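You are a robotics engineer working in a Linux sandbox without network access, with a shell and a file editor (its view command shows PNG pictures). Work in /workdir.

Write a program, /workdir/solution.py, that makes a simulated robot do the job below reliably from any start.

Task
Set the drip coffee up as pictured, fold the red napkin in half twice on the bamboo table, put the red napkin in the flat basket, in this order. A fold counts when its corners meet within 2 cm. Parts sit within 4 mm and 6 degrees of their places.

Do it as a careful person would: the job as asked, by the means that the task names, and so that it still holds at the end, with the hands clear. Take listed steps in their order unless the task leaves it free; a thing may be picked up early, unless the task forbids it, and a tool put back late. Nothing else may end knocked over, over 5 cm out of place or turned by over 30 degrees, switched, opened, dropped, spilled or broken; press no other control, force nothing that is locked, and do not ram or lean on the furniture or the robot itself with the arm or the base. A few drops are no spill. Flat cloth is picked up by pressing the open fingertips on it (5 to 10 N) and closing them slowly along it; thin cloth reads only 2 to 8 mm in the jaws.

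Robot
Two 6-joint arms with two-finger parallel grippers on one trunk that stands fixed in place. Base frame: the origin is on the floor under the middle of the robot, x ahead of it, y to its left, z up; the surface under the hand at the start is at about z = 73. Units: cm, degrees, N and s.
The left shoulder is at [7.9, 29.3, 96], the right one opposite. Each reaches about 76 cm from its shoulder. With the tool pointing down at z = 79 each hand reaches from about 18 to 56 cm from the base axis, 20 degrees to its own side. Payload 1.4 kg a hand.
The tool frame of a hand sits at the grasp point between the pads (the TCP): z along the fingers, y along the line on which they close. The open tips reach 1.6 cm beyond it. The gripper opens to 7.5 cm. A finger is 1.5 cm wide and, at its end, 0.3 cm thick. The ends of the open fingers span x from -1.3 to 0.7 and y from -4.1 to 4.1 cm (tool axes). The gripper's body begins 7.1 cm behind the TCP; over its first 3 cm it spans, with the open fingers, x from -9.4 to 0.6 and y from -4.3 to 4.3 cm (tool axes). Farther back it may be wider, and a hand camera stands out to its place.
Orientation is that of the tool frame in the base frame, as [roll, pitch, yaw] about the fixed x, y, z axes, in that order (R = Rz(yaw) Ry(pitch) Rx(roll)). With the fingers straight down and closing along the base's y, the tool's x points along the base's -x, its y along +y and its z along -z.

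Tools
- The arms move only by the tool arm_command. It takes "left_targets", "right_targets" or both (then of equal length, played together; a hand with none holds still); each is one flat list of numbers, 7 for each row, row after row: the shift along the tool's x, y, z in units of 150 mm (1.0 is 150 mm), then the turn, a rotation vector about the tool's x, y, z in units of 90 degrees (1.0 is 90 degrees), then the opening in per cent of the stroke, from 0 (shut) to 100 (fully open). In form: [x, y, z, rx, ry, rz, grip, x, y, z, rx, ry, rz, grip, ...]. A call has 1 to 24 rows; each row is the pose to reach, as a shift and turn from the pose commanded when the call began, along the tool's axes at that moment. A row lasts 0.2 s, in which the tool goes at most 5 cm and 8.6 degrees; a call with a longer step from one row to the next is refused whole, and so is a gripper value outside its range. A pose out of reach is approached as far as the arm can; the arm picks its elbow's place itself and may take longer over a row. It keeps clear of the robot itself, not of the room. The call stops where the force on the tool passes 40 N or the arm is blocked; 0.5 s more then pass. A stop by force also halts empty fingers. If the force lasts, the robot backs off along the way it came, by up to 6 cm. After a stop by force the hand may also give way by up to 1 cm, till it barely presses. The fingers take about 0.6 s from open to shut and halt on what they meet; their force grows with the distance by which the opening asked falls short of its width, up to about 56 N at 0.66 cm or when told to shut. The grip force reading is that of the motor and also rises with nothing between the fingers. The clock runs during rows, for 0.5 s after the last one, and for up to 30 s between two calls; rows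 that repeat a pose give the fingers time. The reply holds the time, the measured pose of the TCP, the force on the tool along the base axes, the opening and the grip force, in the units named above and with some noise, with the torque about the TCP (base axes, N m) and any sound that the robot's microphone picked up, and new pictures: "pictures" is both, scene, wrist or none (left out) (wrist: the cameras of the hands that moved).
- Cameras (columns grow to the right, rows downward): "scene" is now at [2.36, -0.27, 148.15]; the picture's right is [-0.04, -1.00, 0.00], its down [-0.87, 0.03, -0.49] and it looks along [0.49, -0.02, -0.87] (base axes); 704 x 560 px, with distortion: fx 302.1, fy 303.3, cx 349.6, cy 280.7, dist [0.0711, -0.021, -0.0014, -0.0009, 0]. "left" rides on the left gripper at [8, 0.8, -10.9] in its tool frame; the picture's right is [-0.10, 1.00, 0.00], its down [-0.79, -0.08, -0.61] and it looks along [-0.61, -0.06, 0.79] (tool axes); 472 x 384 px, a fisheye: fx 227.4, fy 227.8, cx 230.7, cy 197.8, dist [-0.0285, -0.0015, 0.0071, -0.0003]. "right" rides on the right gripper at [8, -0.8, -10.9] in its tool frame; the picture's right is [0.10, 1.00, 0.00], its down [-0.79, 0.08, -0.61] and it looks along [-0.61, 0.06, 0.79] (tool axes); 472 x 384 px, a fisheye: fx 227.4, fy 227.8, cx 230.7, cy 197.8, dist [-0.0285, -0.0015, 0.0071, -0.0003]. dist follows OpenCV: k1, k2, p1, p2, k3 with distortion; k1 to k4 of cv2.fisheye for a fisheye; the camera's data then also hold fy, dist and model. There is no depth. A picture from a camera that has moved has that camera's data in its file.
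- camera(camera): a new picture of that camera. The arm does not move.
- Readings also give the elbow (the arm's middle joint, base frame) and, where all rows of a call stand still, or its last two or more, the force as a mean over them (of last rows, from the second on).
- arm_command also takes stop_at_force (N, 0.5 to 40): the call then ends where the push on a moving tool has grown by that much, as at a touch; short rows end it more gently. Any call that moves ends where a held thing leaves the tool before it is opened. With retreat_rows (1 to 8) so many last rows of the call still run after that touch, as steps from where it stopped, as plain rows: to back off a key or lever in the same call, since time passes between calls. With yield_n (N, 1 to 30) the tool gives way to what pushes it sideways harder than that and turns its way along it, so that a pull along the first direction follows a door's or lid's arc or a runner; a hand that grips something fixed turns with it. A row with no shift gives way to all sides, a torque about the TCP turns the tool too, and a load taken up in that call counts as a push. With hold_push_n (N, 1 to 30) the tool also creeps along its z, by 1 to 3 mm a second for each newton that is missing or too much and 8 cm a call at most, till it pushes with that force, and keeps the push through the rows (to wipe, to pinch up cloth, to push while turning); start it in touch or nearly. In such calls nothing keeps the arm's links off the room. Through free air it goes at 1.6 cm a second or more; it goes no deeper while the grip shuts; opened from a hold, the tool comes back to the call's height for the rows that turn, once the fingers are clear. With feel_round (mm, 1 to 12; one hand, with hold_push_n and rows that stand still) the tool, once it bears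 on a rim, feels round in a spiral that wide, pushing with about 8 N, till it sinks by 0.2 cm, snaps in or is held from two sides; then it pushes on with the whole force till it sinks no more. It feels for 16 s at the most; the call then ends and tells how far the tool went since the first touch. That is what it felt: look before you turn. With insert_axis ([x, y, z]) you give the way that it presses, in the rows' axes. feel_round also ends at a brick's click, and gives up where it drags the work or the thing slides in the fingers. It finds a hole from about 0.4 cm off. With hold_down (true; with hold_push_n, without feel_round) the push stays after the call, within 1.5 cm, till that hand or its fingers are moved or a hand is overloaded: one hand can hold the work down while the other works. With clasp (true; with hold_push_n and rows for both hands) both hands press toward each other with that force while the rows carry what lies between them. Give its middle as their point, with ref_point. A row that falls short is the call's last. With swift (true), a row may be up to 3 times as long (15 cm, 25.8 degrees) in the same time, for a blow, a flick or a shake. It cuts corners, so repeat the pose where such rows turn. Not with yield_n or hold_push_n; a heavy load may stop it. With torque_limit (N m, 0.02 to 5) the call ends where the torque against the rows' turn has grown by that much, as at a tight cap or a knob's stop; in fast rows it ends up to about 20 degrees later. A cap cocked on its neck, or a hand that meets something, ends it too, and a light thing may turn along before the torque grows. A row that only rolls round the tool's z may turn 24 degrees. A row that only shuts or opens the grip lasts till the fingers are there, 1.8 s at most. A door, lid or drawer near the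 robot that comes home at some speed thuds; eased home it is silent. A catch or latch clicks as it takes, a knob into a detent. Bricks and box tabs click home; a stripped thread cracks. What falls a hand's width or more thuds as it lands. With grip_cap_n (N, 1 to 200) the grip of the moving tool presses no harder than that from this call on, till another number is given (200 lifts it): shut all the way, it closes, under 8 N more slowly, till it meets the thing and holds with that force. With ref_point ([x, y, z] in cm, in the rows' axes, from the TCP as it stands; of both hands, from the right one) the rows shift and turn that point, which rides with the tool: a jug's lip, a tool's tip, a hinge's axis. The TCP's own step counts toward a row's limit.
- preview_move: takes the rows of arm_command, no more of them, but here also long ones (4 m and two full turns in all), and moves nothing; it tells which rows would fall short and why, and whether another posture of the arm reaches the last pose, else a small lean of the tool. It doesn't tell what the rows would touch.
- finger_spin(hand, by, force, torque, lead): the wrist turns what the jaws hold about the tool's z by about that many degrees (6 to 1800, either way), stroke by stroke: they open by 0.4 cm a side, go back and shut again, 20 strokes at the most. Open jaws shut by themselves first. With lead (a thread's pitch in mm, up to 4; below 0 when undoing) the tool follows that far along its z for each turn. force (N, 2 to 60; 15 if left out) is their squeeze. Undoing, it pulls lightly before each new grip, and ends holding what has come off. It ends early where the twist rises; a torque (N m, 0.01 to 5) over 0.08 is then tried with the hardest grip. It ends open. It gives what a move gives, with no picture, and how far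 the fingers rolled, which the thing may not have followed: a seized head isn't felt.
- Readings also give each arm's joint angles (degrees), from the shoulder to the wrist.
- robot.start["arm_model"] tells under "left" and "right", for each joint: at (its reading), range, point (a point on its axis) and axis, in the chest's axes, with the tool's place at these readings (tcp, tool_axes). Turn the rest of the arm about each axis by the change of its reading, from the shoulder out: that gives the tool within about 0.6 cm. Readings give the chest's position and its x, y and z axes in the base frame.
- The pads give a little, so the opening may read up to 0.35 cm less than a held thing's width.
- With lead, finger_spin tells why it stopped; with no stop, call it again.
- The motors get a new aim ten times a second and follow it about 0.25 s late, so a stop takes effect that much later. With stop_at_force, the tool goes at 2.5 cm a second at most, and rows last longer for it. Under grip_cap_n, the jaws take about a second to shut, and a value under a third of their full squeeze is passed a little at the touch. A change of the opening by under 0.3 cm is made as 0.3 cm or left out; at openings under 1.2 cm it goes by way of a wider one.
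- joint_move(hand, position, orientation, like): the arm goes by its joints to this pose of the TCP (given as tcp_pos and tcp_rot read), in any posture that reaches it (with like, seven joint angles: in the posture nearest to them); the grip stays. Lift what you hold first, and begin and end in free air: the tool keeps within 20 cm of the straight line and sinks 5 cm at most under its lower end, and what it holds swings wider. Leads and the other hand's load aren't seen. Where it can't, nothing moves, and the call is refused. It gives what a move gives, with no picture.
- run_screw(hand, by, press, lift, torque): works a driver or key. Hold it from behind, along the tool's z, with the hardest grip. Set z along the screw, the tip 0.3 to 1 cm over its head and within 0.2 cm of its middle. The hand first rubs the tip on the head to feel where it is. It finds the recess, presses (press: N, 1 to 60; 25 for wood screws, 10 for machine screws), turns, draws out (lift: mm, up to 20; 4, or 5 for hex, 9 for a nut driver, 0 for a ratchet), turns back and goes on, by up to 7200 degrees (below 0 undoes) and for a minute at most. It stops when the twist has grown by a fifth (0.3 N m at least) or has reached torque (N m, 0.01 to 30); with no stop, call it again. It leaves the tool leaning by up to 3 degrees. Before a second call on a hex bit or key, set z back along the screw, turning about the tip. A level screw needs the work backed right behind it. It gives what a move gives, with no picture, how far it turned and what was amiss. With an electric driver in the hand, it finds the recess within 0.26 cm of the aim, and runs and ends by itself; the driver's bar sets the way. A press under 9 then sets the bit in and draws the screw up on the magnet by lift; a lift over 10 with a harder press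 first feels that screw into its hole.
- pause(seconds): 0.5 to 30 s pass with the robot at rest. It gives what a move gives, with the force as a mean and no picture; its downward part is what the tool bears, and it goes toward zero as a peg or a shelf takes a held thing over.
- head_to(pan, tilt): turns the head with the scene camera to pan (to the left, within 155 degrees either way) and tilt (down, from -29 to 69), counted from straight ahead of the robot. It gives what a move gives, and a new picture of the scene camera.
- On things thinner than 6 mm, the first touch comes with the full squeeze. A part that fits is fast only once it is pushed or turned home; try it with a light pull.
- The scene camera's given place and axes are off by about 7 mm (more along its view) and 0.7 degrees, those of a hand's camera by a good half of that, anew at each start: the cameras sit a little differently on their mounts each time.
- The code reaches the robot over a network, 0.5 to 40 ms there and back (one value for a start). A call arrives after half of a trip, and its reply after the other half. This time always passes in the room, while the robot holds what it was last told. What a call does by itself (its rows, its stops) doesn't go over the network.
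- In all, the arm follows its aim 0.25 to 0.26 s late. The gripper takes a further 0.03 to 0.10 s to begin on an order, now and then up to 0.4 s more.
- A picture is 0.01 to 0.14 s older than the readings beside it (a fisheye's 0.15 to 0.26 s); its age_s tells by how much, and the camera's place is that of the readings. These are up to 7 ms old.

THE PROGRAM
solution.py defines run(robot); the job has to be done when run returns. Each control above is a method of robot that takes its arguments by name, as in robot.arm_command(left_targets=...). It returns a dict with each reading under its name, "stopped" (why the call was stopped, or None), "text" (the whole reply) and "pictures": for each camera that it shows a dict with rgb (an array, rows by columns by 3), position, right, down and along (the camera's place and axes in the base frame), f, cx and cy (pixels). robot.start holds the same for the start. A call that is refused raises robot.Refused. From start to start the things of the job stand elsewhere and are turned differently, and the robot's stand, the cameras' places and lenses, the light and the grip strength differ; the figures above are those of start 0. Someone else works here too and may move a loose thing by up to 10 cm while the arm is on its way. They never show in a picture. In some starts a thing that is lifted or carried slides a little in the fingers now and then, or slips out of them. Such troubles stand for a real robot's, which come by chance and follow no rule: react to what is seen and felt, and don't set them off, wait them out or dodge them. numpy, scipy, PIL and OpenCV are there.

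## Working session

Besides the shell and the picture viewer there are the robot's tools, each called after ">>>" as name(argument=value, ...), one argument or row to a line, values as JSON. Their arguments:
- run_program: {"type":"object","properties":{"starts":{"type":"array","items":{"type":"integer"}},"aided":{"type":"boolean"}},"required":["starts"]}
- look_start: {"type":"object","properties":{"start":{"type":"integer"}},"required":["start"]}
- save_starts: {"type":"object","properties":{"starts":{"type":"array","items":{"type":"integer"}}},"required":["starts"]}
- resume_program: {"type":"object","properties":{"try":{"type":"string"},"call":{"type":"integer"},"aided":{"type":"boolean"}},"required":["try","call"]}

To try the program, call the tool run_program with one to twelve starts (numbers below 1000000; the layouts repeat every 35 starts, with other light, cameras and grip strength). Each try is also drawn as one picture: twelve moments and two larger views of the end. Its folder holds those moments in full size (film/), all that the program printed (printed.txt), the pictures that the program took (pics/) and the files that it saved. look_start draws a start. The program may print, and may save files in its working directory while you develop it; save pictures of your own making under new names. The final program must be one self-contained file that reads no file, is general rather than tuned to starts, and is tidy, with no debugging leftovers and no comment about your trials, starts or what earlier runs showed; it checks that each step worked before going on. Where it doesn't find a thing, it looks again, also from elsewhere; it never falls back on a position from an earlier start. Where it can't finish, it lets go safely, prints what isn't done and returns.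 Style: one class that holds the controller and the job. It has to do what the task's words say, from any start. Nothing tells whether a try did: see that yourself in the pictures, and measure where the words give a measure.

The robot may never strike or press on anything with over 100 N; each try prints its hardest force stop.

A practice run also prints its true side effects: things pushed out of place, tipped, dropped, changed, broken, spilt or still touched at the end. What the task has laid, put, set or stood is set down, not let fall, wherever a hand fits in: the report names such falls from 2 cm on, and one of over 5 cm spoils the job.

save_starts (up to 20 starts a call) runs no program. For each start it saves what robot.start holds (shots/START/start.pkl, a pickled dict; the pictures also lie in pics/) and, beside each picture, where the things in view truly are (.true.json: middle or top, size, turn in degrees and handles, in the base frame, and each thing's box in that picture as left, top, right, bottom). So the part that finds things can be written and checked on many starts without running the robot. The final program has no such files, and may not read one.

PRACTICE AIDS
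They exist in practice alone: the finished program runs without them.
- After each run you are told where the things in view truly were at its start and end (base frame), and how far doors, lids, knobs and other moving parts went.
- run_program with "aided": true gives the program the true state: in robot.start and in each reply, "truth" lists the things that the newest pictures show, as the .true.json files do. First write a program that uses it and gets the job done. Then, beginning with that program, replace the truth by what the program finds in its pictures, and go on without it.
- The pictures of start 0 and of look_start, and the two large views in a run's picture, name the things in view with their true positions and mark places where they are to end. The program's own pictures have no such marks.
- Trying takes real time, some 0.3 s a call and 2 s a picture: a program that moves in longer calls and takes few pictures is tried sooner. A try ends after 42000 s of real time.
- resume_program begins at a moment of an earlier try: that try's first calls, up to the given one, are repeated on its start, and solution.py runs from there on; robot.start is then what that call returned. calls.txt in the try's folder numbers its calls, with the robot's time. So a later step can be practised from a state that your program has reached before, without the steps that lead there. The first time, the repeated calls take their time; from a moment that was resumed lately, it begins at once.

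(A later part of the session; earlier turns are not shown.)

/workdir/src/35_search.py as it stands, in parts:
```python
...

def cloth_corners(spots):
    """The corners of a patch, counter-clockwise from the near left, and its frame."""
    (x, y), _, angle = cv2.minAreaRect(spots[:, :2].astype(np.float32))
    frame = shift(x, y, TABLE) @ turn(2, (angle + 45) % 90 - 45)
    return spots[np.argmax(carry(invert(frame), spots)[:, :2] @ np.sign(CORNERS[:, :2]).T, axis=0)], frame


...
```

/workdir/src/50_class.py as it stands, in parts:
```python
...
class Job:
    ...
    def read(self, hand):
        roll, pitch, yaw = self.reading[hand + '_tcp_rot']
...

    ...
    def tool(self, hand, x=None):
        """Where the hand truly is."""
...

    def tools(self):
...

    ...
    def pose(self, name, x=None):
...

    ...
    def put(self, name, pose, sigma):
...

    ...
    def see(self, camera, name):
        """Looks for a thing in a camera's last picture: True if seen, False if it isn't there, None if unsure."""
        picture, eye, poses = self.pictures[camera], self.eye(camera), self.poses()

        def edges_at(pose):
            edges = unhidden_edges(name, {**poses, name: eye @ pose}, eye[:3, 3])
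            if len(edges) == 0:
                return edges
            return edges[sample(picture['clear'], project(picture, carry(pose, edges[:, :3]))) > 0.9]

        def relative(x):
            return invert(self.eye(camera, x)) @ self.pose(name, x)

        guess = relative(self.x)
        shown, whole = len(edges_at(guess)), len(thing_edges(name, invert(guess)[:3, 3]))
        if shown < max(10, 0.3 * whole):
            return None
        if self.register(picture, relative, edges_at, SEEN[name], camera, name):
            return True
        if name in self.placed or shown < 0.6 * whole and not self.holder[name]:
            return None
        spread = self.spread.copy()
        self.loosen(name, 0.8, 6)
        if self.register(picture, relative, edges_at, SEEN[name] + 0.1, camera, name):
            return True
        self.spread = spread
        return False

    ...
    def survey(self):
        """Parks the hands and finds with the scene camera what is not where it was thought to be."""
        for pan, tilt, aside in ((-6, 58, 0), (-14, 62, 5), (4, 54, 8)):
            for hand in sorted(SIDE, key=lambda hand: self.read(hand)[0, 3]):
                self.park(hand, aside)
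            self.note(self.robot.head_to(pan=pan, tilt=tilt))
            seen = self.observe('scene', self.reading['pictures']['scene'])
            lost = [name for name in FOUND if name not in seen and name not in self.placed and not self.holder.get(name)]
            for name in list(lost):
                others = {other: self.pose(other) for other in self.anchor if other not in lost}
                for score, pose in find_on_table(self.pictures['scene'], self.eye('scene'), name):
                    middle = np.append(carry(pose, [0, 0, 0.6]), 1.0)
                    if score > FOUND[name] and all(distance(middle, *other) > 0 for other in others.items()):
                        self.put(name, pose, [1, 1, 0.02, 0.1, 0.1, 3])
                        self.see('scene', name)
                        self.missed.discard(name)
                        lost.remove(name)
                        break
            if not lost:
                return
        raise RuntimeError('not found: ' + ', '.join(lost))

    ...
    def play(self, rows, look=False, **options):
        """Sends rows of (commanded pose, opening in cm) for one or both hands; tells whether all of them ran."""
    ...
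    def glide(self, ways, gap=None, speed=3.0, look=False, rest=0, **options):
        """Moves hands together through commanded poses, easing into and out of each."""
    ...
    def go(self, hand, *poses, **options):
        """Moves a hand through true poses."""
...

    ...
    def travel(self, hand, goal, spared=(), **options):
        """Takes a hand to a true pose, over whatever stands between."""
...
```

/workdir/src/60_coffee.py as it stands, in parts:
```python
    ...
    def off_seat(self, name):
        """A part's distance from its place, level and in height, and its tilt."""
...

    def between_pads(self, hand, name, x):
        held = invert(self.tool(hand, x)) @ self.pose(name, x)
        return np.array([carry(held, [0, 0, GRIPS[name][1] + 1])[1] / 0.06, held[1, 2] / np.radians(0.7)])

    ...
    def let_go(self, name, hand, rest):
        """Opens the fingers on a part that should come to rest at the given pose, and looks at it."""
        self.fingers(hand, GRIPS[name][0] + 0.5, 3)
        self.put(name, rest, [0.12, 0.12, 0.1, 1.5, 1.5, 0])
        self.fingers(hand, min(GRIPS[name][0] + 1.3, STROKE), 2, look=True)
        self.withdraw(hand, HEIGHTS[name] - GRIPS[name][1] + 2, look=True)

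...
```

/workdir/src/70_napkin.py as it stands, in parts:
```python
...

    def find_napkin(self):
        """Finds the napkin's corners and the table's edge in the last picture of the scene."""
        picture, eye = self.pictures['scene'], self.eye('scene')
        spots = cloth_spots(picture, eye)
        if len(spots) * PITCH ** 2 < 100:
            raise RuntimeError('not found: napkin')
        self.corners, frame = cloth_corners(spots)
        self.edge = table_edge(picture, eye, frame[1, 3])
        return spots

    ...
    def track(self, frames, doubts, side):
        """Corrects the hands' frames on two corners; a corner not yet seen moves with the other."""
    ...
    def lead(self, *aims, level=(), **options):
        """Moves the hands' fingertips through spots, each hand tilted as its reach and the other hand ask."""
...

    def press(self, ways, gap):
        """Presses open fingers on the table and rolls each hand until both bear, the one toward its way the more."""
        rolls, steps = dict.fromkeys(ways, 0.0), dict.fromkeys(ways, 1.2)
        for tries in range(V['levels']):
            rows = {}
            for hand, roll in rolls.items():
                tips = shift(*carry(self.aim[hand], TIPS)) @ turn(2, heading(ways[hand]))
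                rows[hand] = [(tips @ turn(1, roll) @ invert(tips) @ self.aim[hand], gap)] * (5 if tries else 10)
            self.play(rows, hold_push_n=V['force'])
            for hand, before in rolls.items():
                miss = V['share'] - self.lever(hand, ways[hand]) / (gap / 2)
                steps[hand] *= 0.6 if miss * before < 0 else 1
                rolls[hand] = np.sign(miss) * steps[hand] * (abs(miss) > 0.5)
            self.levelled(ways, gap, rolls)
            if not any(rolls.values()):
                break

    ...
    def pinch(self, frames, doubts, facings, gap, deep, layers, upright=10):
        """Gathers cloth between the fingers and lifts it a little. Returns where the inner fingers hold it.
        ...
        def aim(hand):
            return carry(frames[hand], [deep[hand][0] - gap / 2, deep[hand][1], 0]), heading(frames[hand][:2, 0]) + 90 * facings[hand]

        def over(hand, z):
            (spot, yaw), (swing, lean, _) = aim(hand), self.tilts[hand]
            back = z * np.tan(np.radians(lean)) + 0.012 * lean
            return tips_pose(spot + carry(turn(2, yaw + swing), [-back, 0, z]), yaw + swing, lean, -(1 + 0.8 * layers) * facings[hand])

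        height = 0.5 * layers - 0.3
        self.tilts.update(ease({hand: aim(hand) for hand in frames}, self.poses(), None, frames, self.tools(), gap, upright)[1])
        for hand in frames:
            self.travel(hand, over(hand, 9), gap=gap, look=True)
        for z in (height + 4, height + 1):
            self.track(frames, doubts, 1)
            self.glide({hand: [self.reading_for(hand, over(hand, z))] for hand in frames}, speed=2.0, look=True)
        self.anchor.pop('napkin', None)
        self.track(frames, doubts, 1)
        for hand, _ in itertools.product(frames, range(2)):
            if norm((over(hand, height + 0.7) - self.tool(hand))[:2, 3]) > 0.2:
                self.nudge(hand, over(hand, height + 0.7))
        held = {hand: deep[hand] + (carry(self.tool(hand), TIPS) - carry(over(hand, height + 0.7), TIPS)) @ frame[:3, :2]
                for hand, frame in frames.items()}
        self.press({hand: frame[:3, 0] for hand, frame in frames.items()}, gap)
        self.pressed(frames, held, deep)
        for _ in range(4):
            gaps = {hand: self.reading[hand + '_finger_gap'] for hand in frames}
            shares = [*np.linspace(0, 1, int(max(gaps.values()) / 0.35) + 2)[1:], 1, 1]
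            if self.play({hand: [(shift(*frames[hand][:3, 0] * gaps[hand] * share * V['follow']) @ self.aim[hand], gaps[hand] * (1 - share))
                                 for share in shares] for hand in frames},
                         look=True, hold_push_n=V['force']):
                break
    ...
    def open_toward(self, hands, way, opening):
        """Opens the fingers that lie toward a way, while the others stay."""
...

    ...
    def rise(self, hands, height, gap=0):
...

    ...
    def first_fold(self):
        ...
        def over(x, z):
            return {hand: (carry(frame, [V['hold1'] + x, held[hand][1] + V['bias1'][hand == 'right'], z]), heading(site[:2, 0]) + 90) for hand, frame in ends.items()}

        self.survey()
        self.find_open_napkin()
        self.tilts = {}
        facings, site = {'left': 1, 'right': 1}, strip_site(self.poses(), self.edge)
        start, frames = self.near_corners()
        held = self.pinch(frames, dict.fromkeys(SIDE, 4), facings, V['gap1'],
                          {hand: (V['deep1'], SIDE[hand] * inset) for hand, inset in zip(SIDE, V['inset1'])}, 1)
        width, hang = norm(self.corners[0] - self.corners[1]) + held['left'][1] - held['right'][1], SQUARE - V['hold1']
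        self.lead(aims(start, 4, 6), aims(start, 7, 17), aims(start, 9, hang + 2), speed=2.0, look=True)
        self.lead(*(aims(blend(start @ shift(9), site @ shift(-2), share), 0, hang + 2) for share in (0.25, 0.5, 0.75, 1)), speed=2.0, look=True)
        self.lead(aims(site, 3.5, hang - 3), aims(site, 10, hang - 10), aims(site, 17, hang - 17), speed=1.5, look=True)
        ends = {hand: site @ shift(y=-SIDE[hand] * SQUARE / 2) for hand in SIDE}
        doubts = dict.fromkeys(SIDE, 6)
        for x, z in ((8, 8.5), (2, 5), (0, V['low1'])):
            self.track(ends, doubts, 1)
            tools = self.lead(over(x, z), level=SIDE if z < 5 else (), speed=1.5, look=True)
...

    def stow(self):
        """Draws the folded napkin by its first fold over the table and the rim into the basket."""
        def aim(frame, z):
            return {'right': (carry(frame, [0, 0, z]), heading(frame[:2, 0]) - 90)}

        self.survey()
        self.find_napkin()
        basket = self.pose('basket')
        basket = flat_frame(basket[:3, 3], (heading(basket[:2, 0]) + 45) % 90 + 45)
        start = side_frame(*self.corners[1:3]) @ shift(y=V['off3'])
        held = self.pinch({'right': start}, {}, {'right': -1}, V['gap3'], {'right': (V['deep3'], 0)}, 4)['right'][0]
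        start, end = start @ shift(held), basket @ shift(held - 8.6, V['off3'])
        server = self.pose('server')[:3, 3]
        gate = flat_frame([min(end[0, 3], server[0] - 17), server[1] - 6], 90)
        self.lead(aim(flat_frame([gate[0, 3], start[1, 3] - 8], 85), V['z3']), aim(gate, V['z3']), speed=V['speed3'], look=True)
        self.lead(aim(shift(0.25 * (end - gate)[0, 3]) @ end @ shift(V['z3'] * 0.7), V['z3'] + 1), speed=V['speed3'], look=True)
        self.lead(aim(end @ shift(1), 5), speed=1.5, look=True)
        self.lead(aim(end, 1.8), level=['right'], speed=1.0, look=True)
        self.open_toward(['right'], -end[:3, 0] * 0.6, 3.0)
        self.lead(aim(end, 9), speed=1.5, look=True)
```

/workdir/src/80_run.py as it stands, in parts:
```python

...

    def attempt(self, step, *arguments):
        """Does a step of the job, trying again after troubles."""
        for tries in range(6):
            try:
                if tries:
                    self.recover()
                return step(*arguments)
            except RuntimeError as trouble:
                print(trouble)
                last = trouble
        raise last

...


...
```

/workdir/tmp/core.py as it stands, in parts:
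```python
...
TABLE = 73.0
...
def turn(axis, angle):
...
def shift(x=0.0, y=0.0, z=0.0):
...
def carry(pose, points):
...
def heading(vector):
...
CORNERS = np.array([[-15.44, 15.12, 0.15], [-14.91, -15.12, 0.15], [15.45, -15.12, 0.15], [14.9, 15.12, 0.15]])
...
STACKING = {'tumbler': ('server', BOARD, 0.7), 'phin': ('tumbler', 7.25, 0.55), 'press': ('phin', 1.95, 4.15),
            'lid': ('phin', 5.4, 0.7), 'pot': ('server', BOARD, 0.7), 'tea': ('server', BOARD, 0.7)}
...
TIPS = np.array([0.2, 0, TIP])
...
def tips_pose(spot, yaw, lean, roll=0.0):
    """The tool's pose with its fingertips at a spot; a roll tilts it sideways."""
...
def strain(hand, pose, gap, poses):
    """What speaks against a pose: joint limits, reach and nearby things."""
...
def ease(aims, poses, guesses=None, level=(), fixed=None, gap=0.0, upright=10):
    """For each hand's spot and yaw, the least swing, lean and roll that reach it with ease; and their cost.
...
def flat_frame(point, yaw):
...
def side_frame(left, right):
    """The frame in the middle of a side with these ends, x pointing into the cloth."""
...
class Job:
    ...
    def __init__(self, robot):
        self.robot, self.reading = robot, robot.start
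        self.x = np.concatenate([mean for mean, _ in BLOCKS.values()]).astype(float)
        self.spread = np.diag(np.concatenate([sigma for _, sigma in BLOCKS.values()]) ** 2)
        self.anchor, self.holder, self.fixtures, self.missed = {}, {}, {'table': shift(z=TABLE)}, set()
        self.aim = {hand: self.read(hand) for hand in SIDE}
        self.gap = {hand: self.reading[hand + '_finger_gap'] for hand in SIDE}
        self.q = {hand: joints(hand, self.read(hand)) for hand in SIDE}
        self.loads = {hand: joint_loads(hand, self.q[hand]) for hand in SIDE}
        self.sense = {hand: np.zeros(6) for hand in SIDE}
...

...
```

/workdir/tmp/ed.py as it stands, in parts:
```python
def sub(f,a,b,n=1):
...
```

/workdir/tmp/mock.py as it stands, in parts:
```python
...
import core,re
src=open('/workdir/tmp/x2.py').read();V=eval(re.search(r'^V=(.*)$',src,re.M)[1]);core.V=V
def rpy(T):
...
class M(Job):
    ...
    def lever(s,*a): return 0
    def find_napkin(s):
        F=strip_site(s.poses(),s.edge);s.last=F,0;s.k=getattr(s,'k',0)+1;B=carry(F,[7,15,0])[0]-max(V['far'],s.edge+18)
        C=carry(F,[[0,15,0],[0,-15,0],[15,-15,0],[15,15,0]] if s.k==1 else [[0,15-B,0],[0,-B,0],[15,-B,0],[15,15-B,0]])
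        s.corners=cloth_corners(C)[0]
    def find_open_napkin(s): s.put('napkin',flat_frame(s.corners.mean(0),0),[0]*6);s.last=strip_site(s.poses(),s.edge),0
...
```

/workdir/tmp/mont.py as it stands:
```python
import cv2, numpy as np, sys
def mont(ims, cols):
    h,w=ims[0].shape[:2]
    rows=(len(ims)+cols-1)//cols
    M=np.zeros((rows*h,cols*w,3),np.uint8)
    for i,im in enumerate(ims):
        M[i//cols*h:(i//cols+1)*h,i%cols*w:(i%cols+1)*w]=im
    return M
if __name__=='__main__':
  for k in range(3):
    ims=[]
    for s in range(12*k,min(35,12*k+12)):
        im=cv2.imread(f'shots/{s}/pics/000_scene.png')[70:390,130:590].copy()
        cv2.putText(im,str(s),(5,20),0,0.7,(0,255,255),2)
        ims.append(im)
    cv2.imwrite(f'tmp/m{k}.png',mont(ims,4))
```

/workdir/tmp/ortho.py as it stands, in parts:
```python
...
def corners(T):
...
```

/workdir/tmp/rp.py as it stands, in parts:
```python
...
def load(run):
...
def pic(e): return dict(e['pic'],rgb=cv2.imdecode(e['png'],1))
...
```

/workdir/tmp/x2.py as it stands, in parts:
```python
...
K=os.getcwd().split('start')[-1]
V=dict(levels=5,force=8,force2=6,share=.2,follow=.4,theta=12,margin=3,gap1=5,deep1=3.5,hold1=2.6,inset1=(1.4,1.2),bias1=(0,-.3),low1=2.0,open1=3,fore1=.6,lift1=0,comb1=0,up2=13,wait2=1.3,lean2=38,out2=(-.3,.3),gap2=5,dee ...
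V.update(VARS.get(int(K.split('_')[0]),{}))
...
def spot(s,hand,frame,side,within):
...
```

View /workdir/tmp/a.png

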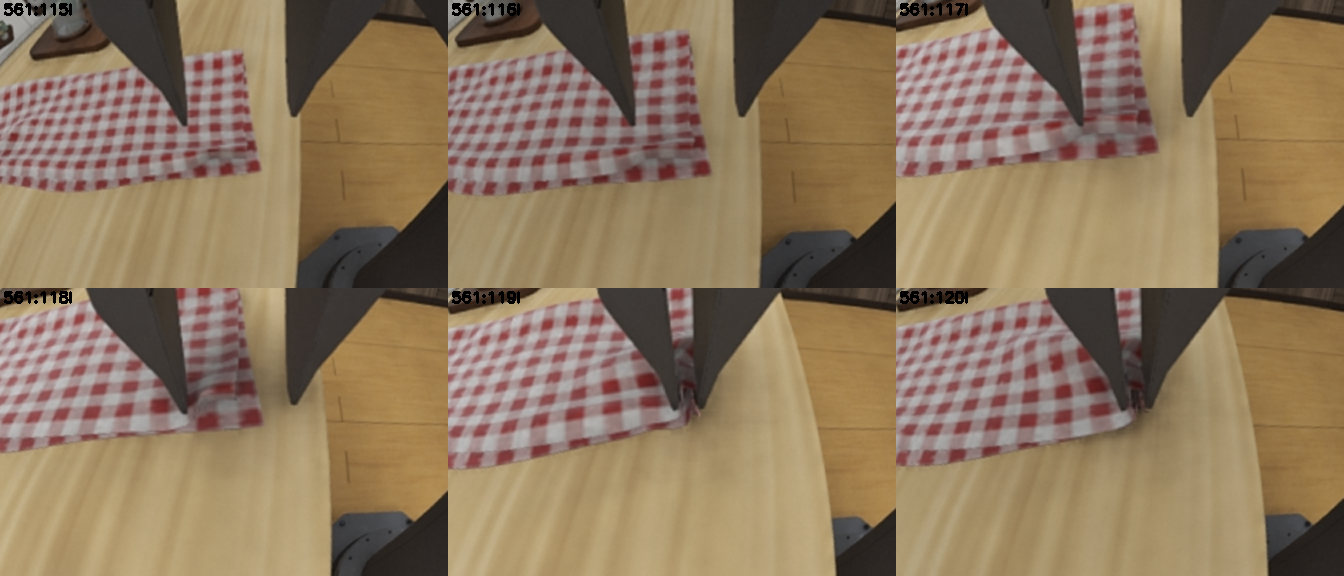

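```bash
cd /workdir && cat > tmp/pp.py <<'E'
# pp.py step cam runs.. : zoomed pictures of a pinch (last approach, pressed, closed, risen)
from rp import *
ims=[]
for run in sys.argv[3:]:
    L=[e for e in load(run.replace('_','_start')) if e['where'].startswith(sys.argv[1]) and 'pinch' in e['where'] and e['cam'][0]==sys.argv[2]][-4:]
    for e in L:
        im=pic(e)['rgb'][...,::-1][95:235,130:340][::-1,::-1];im=cv2.resize(im,(330,220),interpolation=cv2.INTER_CUBIC)
        cv2.putText(im,'%s:%d g%.2f'%(run[4:],e['i'],e['state']['reading'][e['cam']+'_finger_gap']),(3,14),0,.5,(0,0,0),2);ims.append(im)
cv2.imwrite('/workdir/tmp/a.png',mont(ims,4))
E
python3 tmp/pp.py second r 032_563 032_581 032_569 032_594 032_566
```

```text
(no output)
```

View /workdir/tmp/a.png

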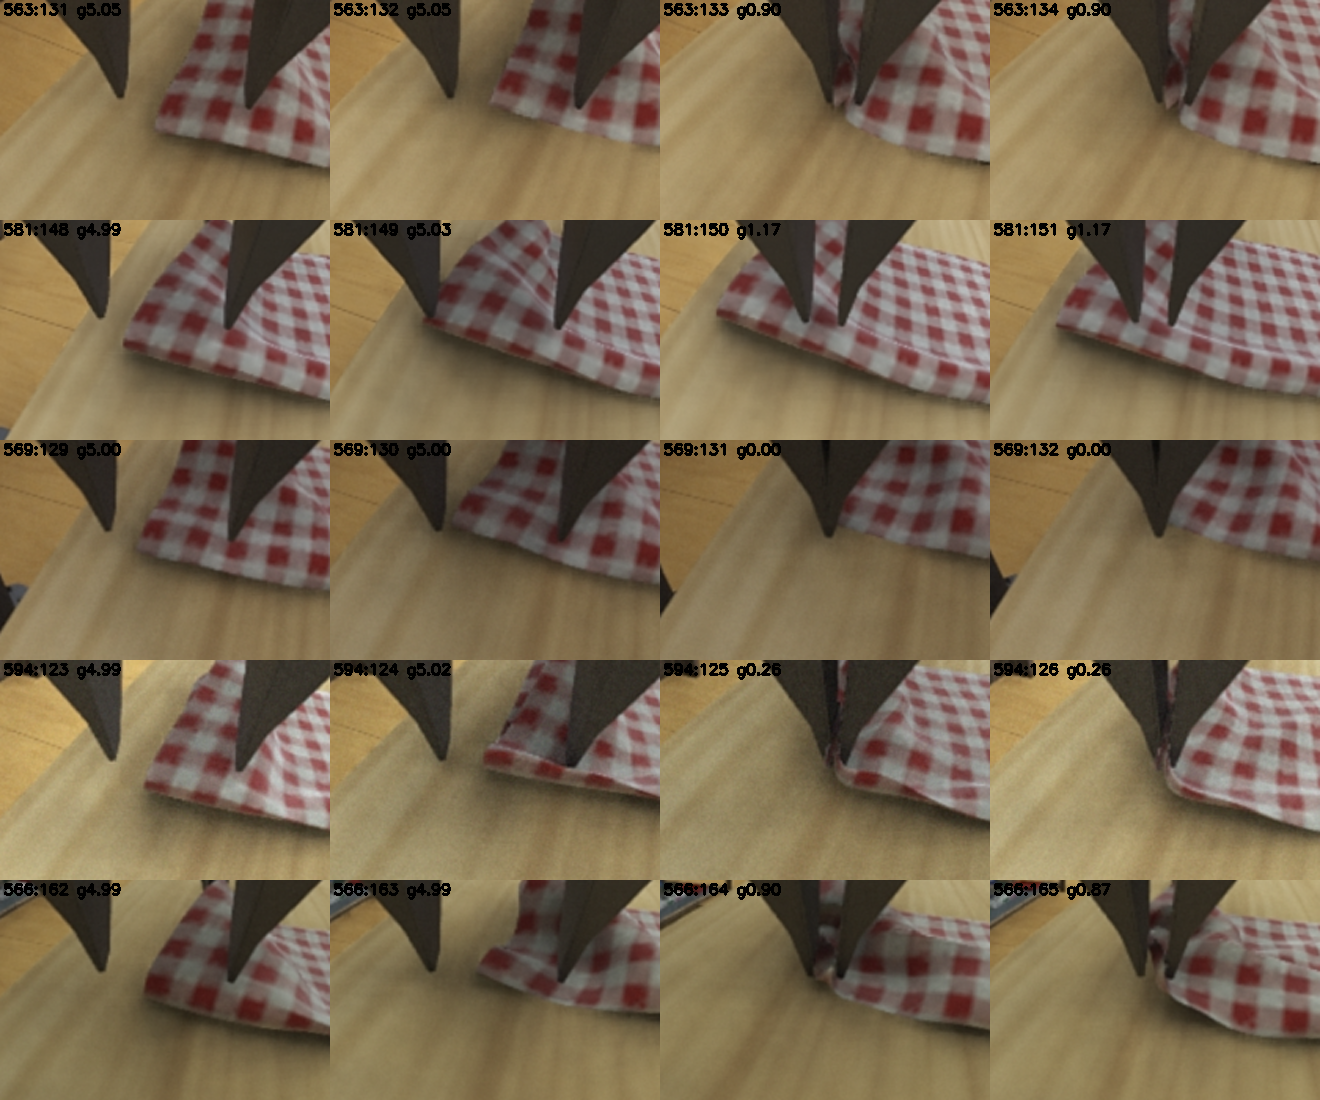

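```bash
cd /workdir && for d in runs/01[45]* runs/032*; do [ -f $d/out.txt ] && grep -a '^  obs' $d/out.txt | grep -aE '(tum|phi|pre|lid|pot|tea|ser):[0-9]+/[0-9]+' | grep -a ' off ' | sed -E 's/  +/ /g' | awk -v d=${d:5} '{print d, $0}' | sed -E 's/(ser|tum|phi|pre|lid|pot|tea|bas|nap)[:?!][0-9]+ //g' | head -3; done | cut -c1-150 | head -40; sed -n 60,103p src/10_geom.py
```

```text
014_start41  obs14 r phi:4/77 | phin off [-22.86 -6.13 -8.49] tilt 0.6 ERR [-0.03 -0.12 -0.09] ttilt 0
014_start49  obs36 s pre:0/81 | press off [-23.61 4.08 -10.28] tilt 0.3 ERR [-37.51 -29.22 14.22] ttilt 0
014_start49  obs37 r pre:7/63 | press off [-23.02 4.55 -10.28] tilt 0.3 ERR [-23.81 3.54 -3.78] ttilt 0
014_start49  obs39 r pre:2/64 | press off [-21.91 5.82 -10.28] tilt 0.3 ERR [-22.81 4.52 -3.88] ttilt 0
014_start56  obs29 s pre:0/81 | press off [-27.44 -0.49 -10.35] tilt 0.5 ERR [-39.43 -29.29 13.95] ttilt 0
015_start49  obs65 r tea:42/62 | pot off [-30.19 -4.87 -1.15] tilt 0.1 ERR [-0.09 0.55 0.01] ttilt 0
032_start560  obs44 r pre:34/62 | press off [-1.66 -1.03 5.25] tilt 2.1 ERR [-1.84 -1.06 1.24] ttilt 0
032_start560  obs53 r pre:44/75 | press off [-1.13 -0.71 5.11] tilt 2.8 ERR [-1.54 -0.9 2.01] ttilt 13
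032_start560  obs54 r pre:10/75 | press off [0.47 0.08 4.82] tilt 6.1 ERR [ 0.16 -0.13 2.41] ttilt 11
032_start569  obs70 r tea:48/62 | tea off [-10.71 -3.31 0.18] tilt 2.1 ERR [-0.27 0. 0.13] ttilt 2
032_start579  obs56 r pot:27/55 | pot off [-34.77 -3.33 -1.17] tilt 0.1 ERR [-0.08 -0.35 -0.01] ttilt 0
032_start581  obs79 r pot:35/62 | pot off [ 0. -0.14 1.18] tilt 1.8 ERR [-0.01 -0.16 -0.06] ttilt 3
032_start586  obs56 r pre:28/89 | press off [-1.92 -0.68 5.58] tilt 1.5 ERR [-1.88 -0.58 1.48] ttilt 1
032_start586  obs59 r pre:25/60 | press off [-0.23 -0.16 5.71] tilt 6.6 ERR [-1.55 -0.53 1.7 ] ttilt 1
032_start586  obs61 r pre:21/61 | press off [-1.59 -0.59 5.7 ] tilt 0.8 ERR [-3.67 -1.08 1.6 ] ttilt 0
    return np.concatenate([pose[:3, 3], axis * angle / sine])


def blend(start, end, share):
    return start @ twist(untwist(invert(start) @ end) * share)


def heading(vector):
    return np.degrees(np.arctan2(vector[1], vector[0]))


def tool_pose(point, yaw, lean=0.0):
    """Fingers down, then leaning so that they point toward the heading yaw."""
    return shift(*point) @ turn(2, yaw) @ turn(1, 180 - lean)


FLANGE_TO_TOOL = shift(16.63, 0, -4.4) @ turn(1, 90)


def links(hand, q):
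    """The poses of the arm's six joints and of the tool."""
    s = SIDE[hand]
    steps = [shift(6, -30 * s, 96) @ turn(2, s * q[0]), shift(2) @ turn(1, q[1]),
             shift(z=26.4) @ turn(1, q[2] - 90), shift(24.5, 0, 6) @ turn(1, q[3]),
             shift(7.4) @ turn(2, s * (90 - q[4])), turn(0, s * q[5]), FLANGE_TO_TOOL]
    return list(itertools.accumulate(steps, np.matmul))


def joints(hand, pose):
    """The joint angles for a tool pose; out of reach, the elbow is straight."""
    s = SIDE[hand]
    wrist = shift(-6, 30 * s, -96) @ pose @ invert(FLANGE_TO_TOOL)
    swing = heading(wrist[:2, 3])
    wrist = turn(2, -swing) @ wrist
    yaw, pitch = np.degrees(np.arcsin(np.clip(wrist[1, 0], -1, 1))), heading([wrist[0, 0], -wrist[2, 0]])
    roll = heading((turn(2, -yaw) @ turn(1, -pitch) @ wrist)[1:3, 1])
    out, _, up = wrist[:3, 3] - [2, 0, 0] - 7.4 * turn(1, pitch)[:3, 0]
    upper, fore = 26.4, np.hypot(24.5, 6)
    bend = np.arccos(np.clip((out ** 2 + up ** 2 - upper ** 2 - fore ** 2) / (2 * upper * fore), -1, 1))
    shoulder = heading([up, out]) - heading([upper + fore * np.cos(bend), fore * np.sin(bend)])
    elbow = np.degrees(bend) + heading([24.5, 6])
    return np.array([s * swing, shoulder, elbow, pitch - shoulder - elbow + 90, 90 - s * yaw, s * roll])
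```

```bash
cd /workdir && cp src/70_napkin.py tmp/70_v8.py && python3 - <<'E'
import sys; sys.path.insert(0,'tmp')
from ed import sub
# coffee
sub('src/50_class.py',"        if name in self.placed or shown < 0.6 * whole and not self.holder[name]:","        if name in self.placed or self.sunk(name) or shown < 0.6 * whole and not self.holder[name]:")
sub('src/50_class.py',"    def between_pads(self",'''    def sunk(self, name):
        """Whether a thing is the press and so far into the phin that the rim may hide it."""
        if name != 'press' or 'phin' not in self.anchor:
            return False
        level, height, _ = self.off_seat(name)
        return level < 1.5 and height < STACKING[name][2] + 0.8

    def between_pads(self''')
sub('src/60_coffee.py',"        self.put(name, rest, [0.12, 0.12, 0.1, 1.5, 1.5, 0])\n","        self.put(name, rest, [0.12, 0.12, 0.1, 1.5, 1.5, 0])\n        self.missed.discard(name)\n") if 0 else None
for f in ('src/50_class.py','src/60_coffee.py'):
    s=open(f).read()
    a="        self.put(name, rest, [0.12, 0.12, 0.1, 1.5, 1.5, 0])\n"
    if a in s: open(f,'w').write(s.replace(a,a+"        self.missed.discard(name)\n"))
sub('src/80_run.py',"except RuntimeError as trouble","except (RuntimeError, self.robot.Refused) as trouble")
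# napkin
N='src/70_napkin.py'
sub('src/35_search.py',"def cloth_corners(spots):","def cloth_corners(spots, yaw):")
sub('src/35_search.py',"counter-clockwise from the near left, and its frame.","counter-clockwise from the near left as seen along about yaw, and its frame.")
sub('src/35_search.py',"turn(2, (angle + 45) % 90 - 45)","turn(2, yaw + (angle - yaw + 45) % 90 - 45)")
sub(N,"def find_napkin(self):","def find_napkin(self, yaw=0):")
sub(N,"self.corners, frame = cloth_corners(spots)","self.corners, frame = cloth_corners(spots, yaw)")
sub(N,"""        self.tilts.update(ease({hand: aim(hand) for hand in frames}, self.poses(), None, frames, self.tools(), gap, upright)[1])
        for hand in frames:
""","""        tilt()
        for hand in frames:
""")
sub(N,"""        height = 0.5 * layers - 0.3
""","""        def tilt():
            self.tilts.update(ease({hand: aim(hand) for hand in frames}, self.poses(), None, frames, self.tools(), gap, upright)[1])

        height = 0.5 * layers - 0.3
""")
sub(N,"""            self.track(frames, doubts, 1)
            self.glide(""","""            self.track(frames, doubts, 1)
            tilt()
            self.glide(""")
sub(N,"[V['hold1'] + x, held","[V['hold1'][hand == 'right'] + x, held")
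sub(N,"SQUARE - V['hold1']","SQUARE - 2.6")
s=open(N).read();s=s[:s.index('    def stow(self):')]
s+='''    def swivel(self):
        """Presses on the folded napkin and turns it, so that its corners lie toward the basket."""
        def path(hand, yaw):
            frames = (shift(*share * (end - start)[:3, 3]) @ start @ turn(2, share * angle) for share in np.linspace(0, 1, 22))
            return [tips_pose(frame[:3, 3], heading(frame[:2, 0]) + yaw, 0) for frame in frames]

        self.survey()
        self.find_napkin(20)
        start, server = flat_frame(self.corners.mean(0), heading(self.corners[2:].sum(0) - self.corners[:2].sum(0))), self.pose('server')[:3, 3]
        end = flat_frame([max(min(start[0, 3], server[0] - 19), self.edge + 11), min(start[1, 3], 7)], 0)
        angle, poses = -95 - heading(start[:2, 0]), self.poses()
        _, hand, yaw = min((sum(strain(hand, pose, 6, poses) for pose in path(hand, yaw)[::3]) + abs(yaw - 45) / 90, hand, yaw)
                           for hand in SIDE for yaw in range(-30, 121, 15))
        way = path(hand, yaw)
        self.travel(hand, shift(z=6) @ way[0], gap=V['gap5'], look=True)
        self.go(hand, shift(z=2) @ way[0], speed=2.0)
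        self.press({hand: way[0][:3, 1]}, V['gap5'], 0, V['force5'])
        rows = [(shift(*(pose - way[0])[:3, 3] + carry(self.aim[hand], TIPS)) @ turn(2, heading(pose[:2, 1]) - heading(way[0][:2, 1]))
                 @ shift(*-carry(self.aim[hand], TIPS)) @ self.aim[hand], V['gap5']) for pose in way[1:] + way[-1:] * 2]
        self.play({hand: rows}, look=True, hold_push_n=V['force5'])
        self.rise([hand], 7, V['gap5'])

    def stow(self):
        """Draws the folded napkin by a hem near its corners over the table and the rim into the basket."""
        def aim(spot, z):
            return {'right': (np.array([*spot[:2], TABLE + z]), heading(basket[:2, 0]) - 90)}

        if V['swivel']:
            self.swivel()
        self.survey()
        self.find_napkin(0 if V['swivel'] else 20)
        basket, server = self.pose('basket'), self.pose('server')[:3, 3]
        basket = flat_frame(basket[:3, 3], (heading(basket[:2, 0]) + 45) % 90 + 45)
        start = side_frame(*self.corners[1:3]) @ shift(y=-norm(self.corners[1] - self.corners[2]) / 2)
        held = self.pinch({'right': start}, {'right': 3} if V['swivel'] else {}, {'right': -1}, V['gap3'], {'right': (V['deep3'], V['inset3'])}, 4)['right']
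        start, end = carry(self.tool('right'), TIPS), carry(basket, [held[0] - 8.6, held[1] - 7.8, 0])
        gate = np.array([max(min(end[0] - 2 * (7.8 - held[1]), server[0] - 17), self.edge + 8), server[1] - 6, 0])
        rim = gate + (end - gate) * (gate[1] - basket[1, 3] - 13) / (gate - end)[1]
        self.lead(aim([gate[0], max(start[1] - 8, gate[1] + 3)], V['z3']), aim(gate, V['z3']), speed=V['speed3'], look=True)
        self.lead(aim(rim, V['z4']), aim(end + [0, 2, 0], V['z4']), speed=V['speed3'], look=True)
        self.lead(aim(end, V['low3']), level=['right'], speed=1.0, look=True)
        self.open_toward(['right'], -basket[:3, 0] * 0.6, 3.0)
        self.lead(aim(end, 9), speed=1.5, look=True)
'''
open(N,'w').write(s)
sub(N,"def press(self, ways, gap):","def press(self, ways, gap, share, force):")
sub(N,"self.play(rows, hold_push_n=V['force'])","self.play(rows, hold_push_n=force)")
sub(N,"miss = V['share'] - self","miss = share - self")
sub(N,"for hand, frame in frames.items()}, gap)","for hand, frame in frames.items()}, gap, V['share'], V['force'])")
X='tmp/x2.py'
sub(X,"hold1=2.6","hold1=(4.0,2.5)");sub(X,"bias1=(0,-.3)","bias1=(.4,.1)");sub(X,"lean2=38","lean2=44");sub(X,"inset2=(1.2,1.0)","inset2=(1.2,1.6)");sub(X,"over2=0,","over2=-.4,")
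sub(X,"off3=0,z3=6","swivel=1,gap5=6,force5=5,inset3=3.5,z4=4.5,low3=2.3,z3=2.5")
sub('tmp/mock.py',"def find_napkin(s):","def find_napkin(s,yaw=0):")
sub('tmp/mock.py',"        s.corners=cloth_corners(C)[0]","        if s.k==3: C=carry(flat_frame([max(min(C[:,0].mean(),s.pose('server')[0,3]-19),s.edge+11),min(C[:,1].mean(),7)],-5),CORNERS/2)\n        s.corners=cloth_corners(C,yaw)[0]")
E
grep -n "missed.discard" src/*.py; ./build.sh dbg vars x2 && cd tmp && (python3 mock.py 0 1 2 3 6 9 10 11 12 > m1.txt & python3 mock.py 13 14 15 19 20 21 26 32 34 > m2.txt; wait; cat m1.txt m2.txt | sed 's/ at \[[^]]*\]//g;s/\.,/,/g;s/  */ /g'| cut -c1-330)
```

```text
src/50_class.py:223:                        self.missed.discard(name)
0 t167 n81 | fir | sec | sto [([0, 7, 0.]), ([0, 7, 0.])] [([ 0, 13, 0.])] [([ 0, 13, 0.])] [([ 0, 13, 0.])]
1 t163 n81 | fir | sec | sto [([0, 7, 0.]), ([-3, 13, 0.])] [([ 0, 13, 0.])] [([ 0, 13, 0.])] [([ 0, 10, 0.])]
2 t164 n81 | fir | sec | sto [([0, 7, 0.]), ([0, 7, 0.])] [([ 0, 13, 0.])] [([ 0, 13, 0.])] [([ 0, 13, 0.])]
3 t163 n81 | fir | sec | sto [([0, 7, 0.]), ([0, 7, 0.])] [([ 0, 13, 0.])] [([ 0, 13, 0.])] [([ 0, 10, 0.])]
6 t163 n81 | fir rlee 1.8 open_toward | sec | sto [([0, 7, 0.]), ([0, 7, 0.])] [([ 0, 13, 0.])] [([ 0, 13, 0.])] [([ 0, 10, 0.])]
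9 t164 n81 | fir | sec | sto [([0, 7, 0.]), ([0, 7, 0.])] [([ 0, 13, 0.])] [([ 0, 13, 0.])] [([ 0, 10, 0.])]
10 t165 n81 | fir | sec | sto [([0, 7, 0.]), ([0, 7, 0.])] [([ 0, 13, 0.])] [([ 0, 13, 0.])] [([ 0, 13, 0.])]
11 t166 n81 | fir rlee 1.7 open_toward | sec | sto [([0, 7, 0.]), ([0, 7, 0.])] [([ 0, 13, 0.])] [([ 0, 13, 0.])] [([ 0, 10, 0.])]
12 t162 n81 | fir | sec | sto [([0, 7, 0.]), ([0, 7, 0.])] [([ 0, 13, 0.])] [([ 0, 13, 0.])] [([ 0, 10, 0.])]
13 t165 n81 | fir | sec | sto [([0, 7, 0.]), ([ 0, 10, 0.])] [([ 0, 13, 0.])] [([ 0, 13, 0.])] [([ 0, 13, 0.])]
14 t164 n81 | fir | sec | sto [([0, 7, 0.]), ([0, 7, 0.])] [([ 0, 13, 0.])] [([ 0, 13, 0.])] [([ 0, 10, 0.])]
15 t167 n81 | fir | sec | sto [([0, 7, 0.]), ([0, 7, 0.])] [([ 0, 13, 0.])] [([ 0, 13, 0.])] [([ 0, 16, 0.])]
19 t164 n81 | fir | sec | sto [([0, 7, 0.]), ([-9, 13, 0.])] [([ 0, 13, 0.])] [([ 0, 13, 0.])] [([ 0, 10, 0.])]
20 t166 n81 | fir | sec | sto [([15, 10, 0.]), ([-3, 7, 0.])] [([ 0, 13, 0.])] [([ 0, 13, 0.])] [([ 0, 10, 0.])]
21 t164 n81 | fir | sec | sto [([0, 7, 0.]), ([0, 7, 0.])] [([ 0, 13, 0.])] [([ 0, 13, 0.])] [([ 0, 10, 0.])]
26 t163 n81 | fir | sec | sto [([-6, 7, 0.]), ([-9, 7, 0.])] [([ 0, 13, 0.])] [([ 0, 13, 0.])] [([ 0, 10, 0.])]
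32 t164 n81 | fir | sec | sto [([0, 7, 0.]), ([0, 7, 0.])] [([ 0, 13, 0.])] [([ 0, 13, 0.])] [([ 0, 10, 0.])]
34 t163 n81 | fir | sec | sto [([0, 7, 0.]), ([0, 7, 0.])] [([ 0, 13, 0.])] [([ 0, 13, 0.])] [([ 0, 10, 0.])]Traceback (most recent call last):
  File "<stdin>", line 5, in <module>
  File "/workdir/tmp/ed.py", line 2, in sub
    f='/workdir/'+f;s=open(f).read();assert a in s,(f,a);assert n==0 or s.count(a)==n,(f,a,s.count(a));open(f,'w').write(s.replace(a,b))
                                            ^^^^^^
AssertionError: ('/workdir/src/50_class.py', '    def between_pads(self')
```

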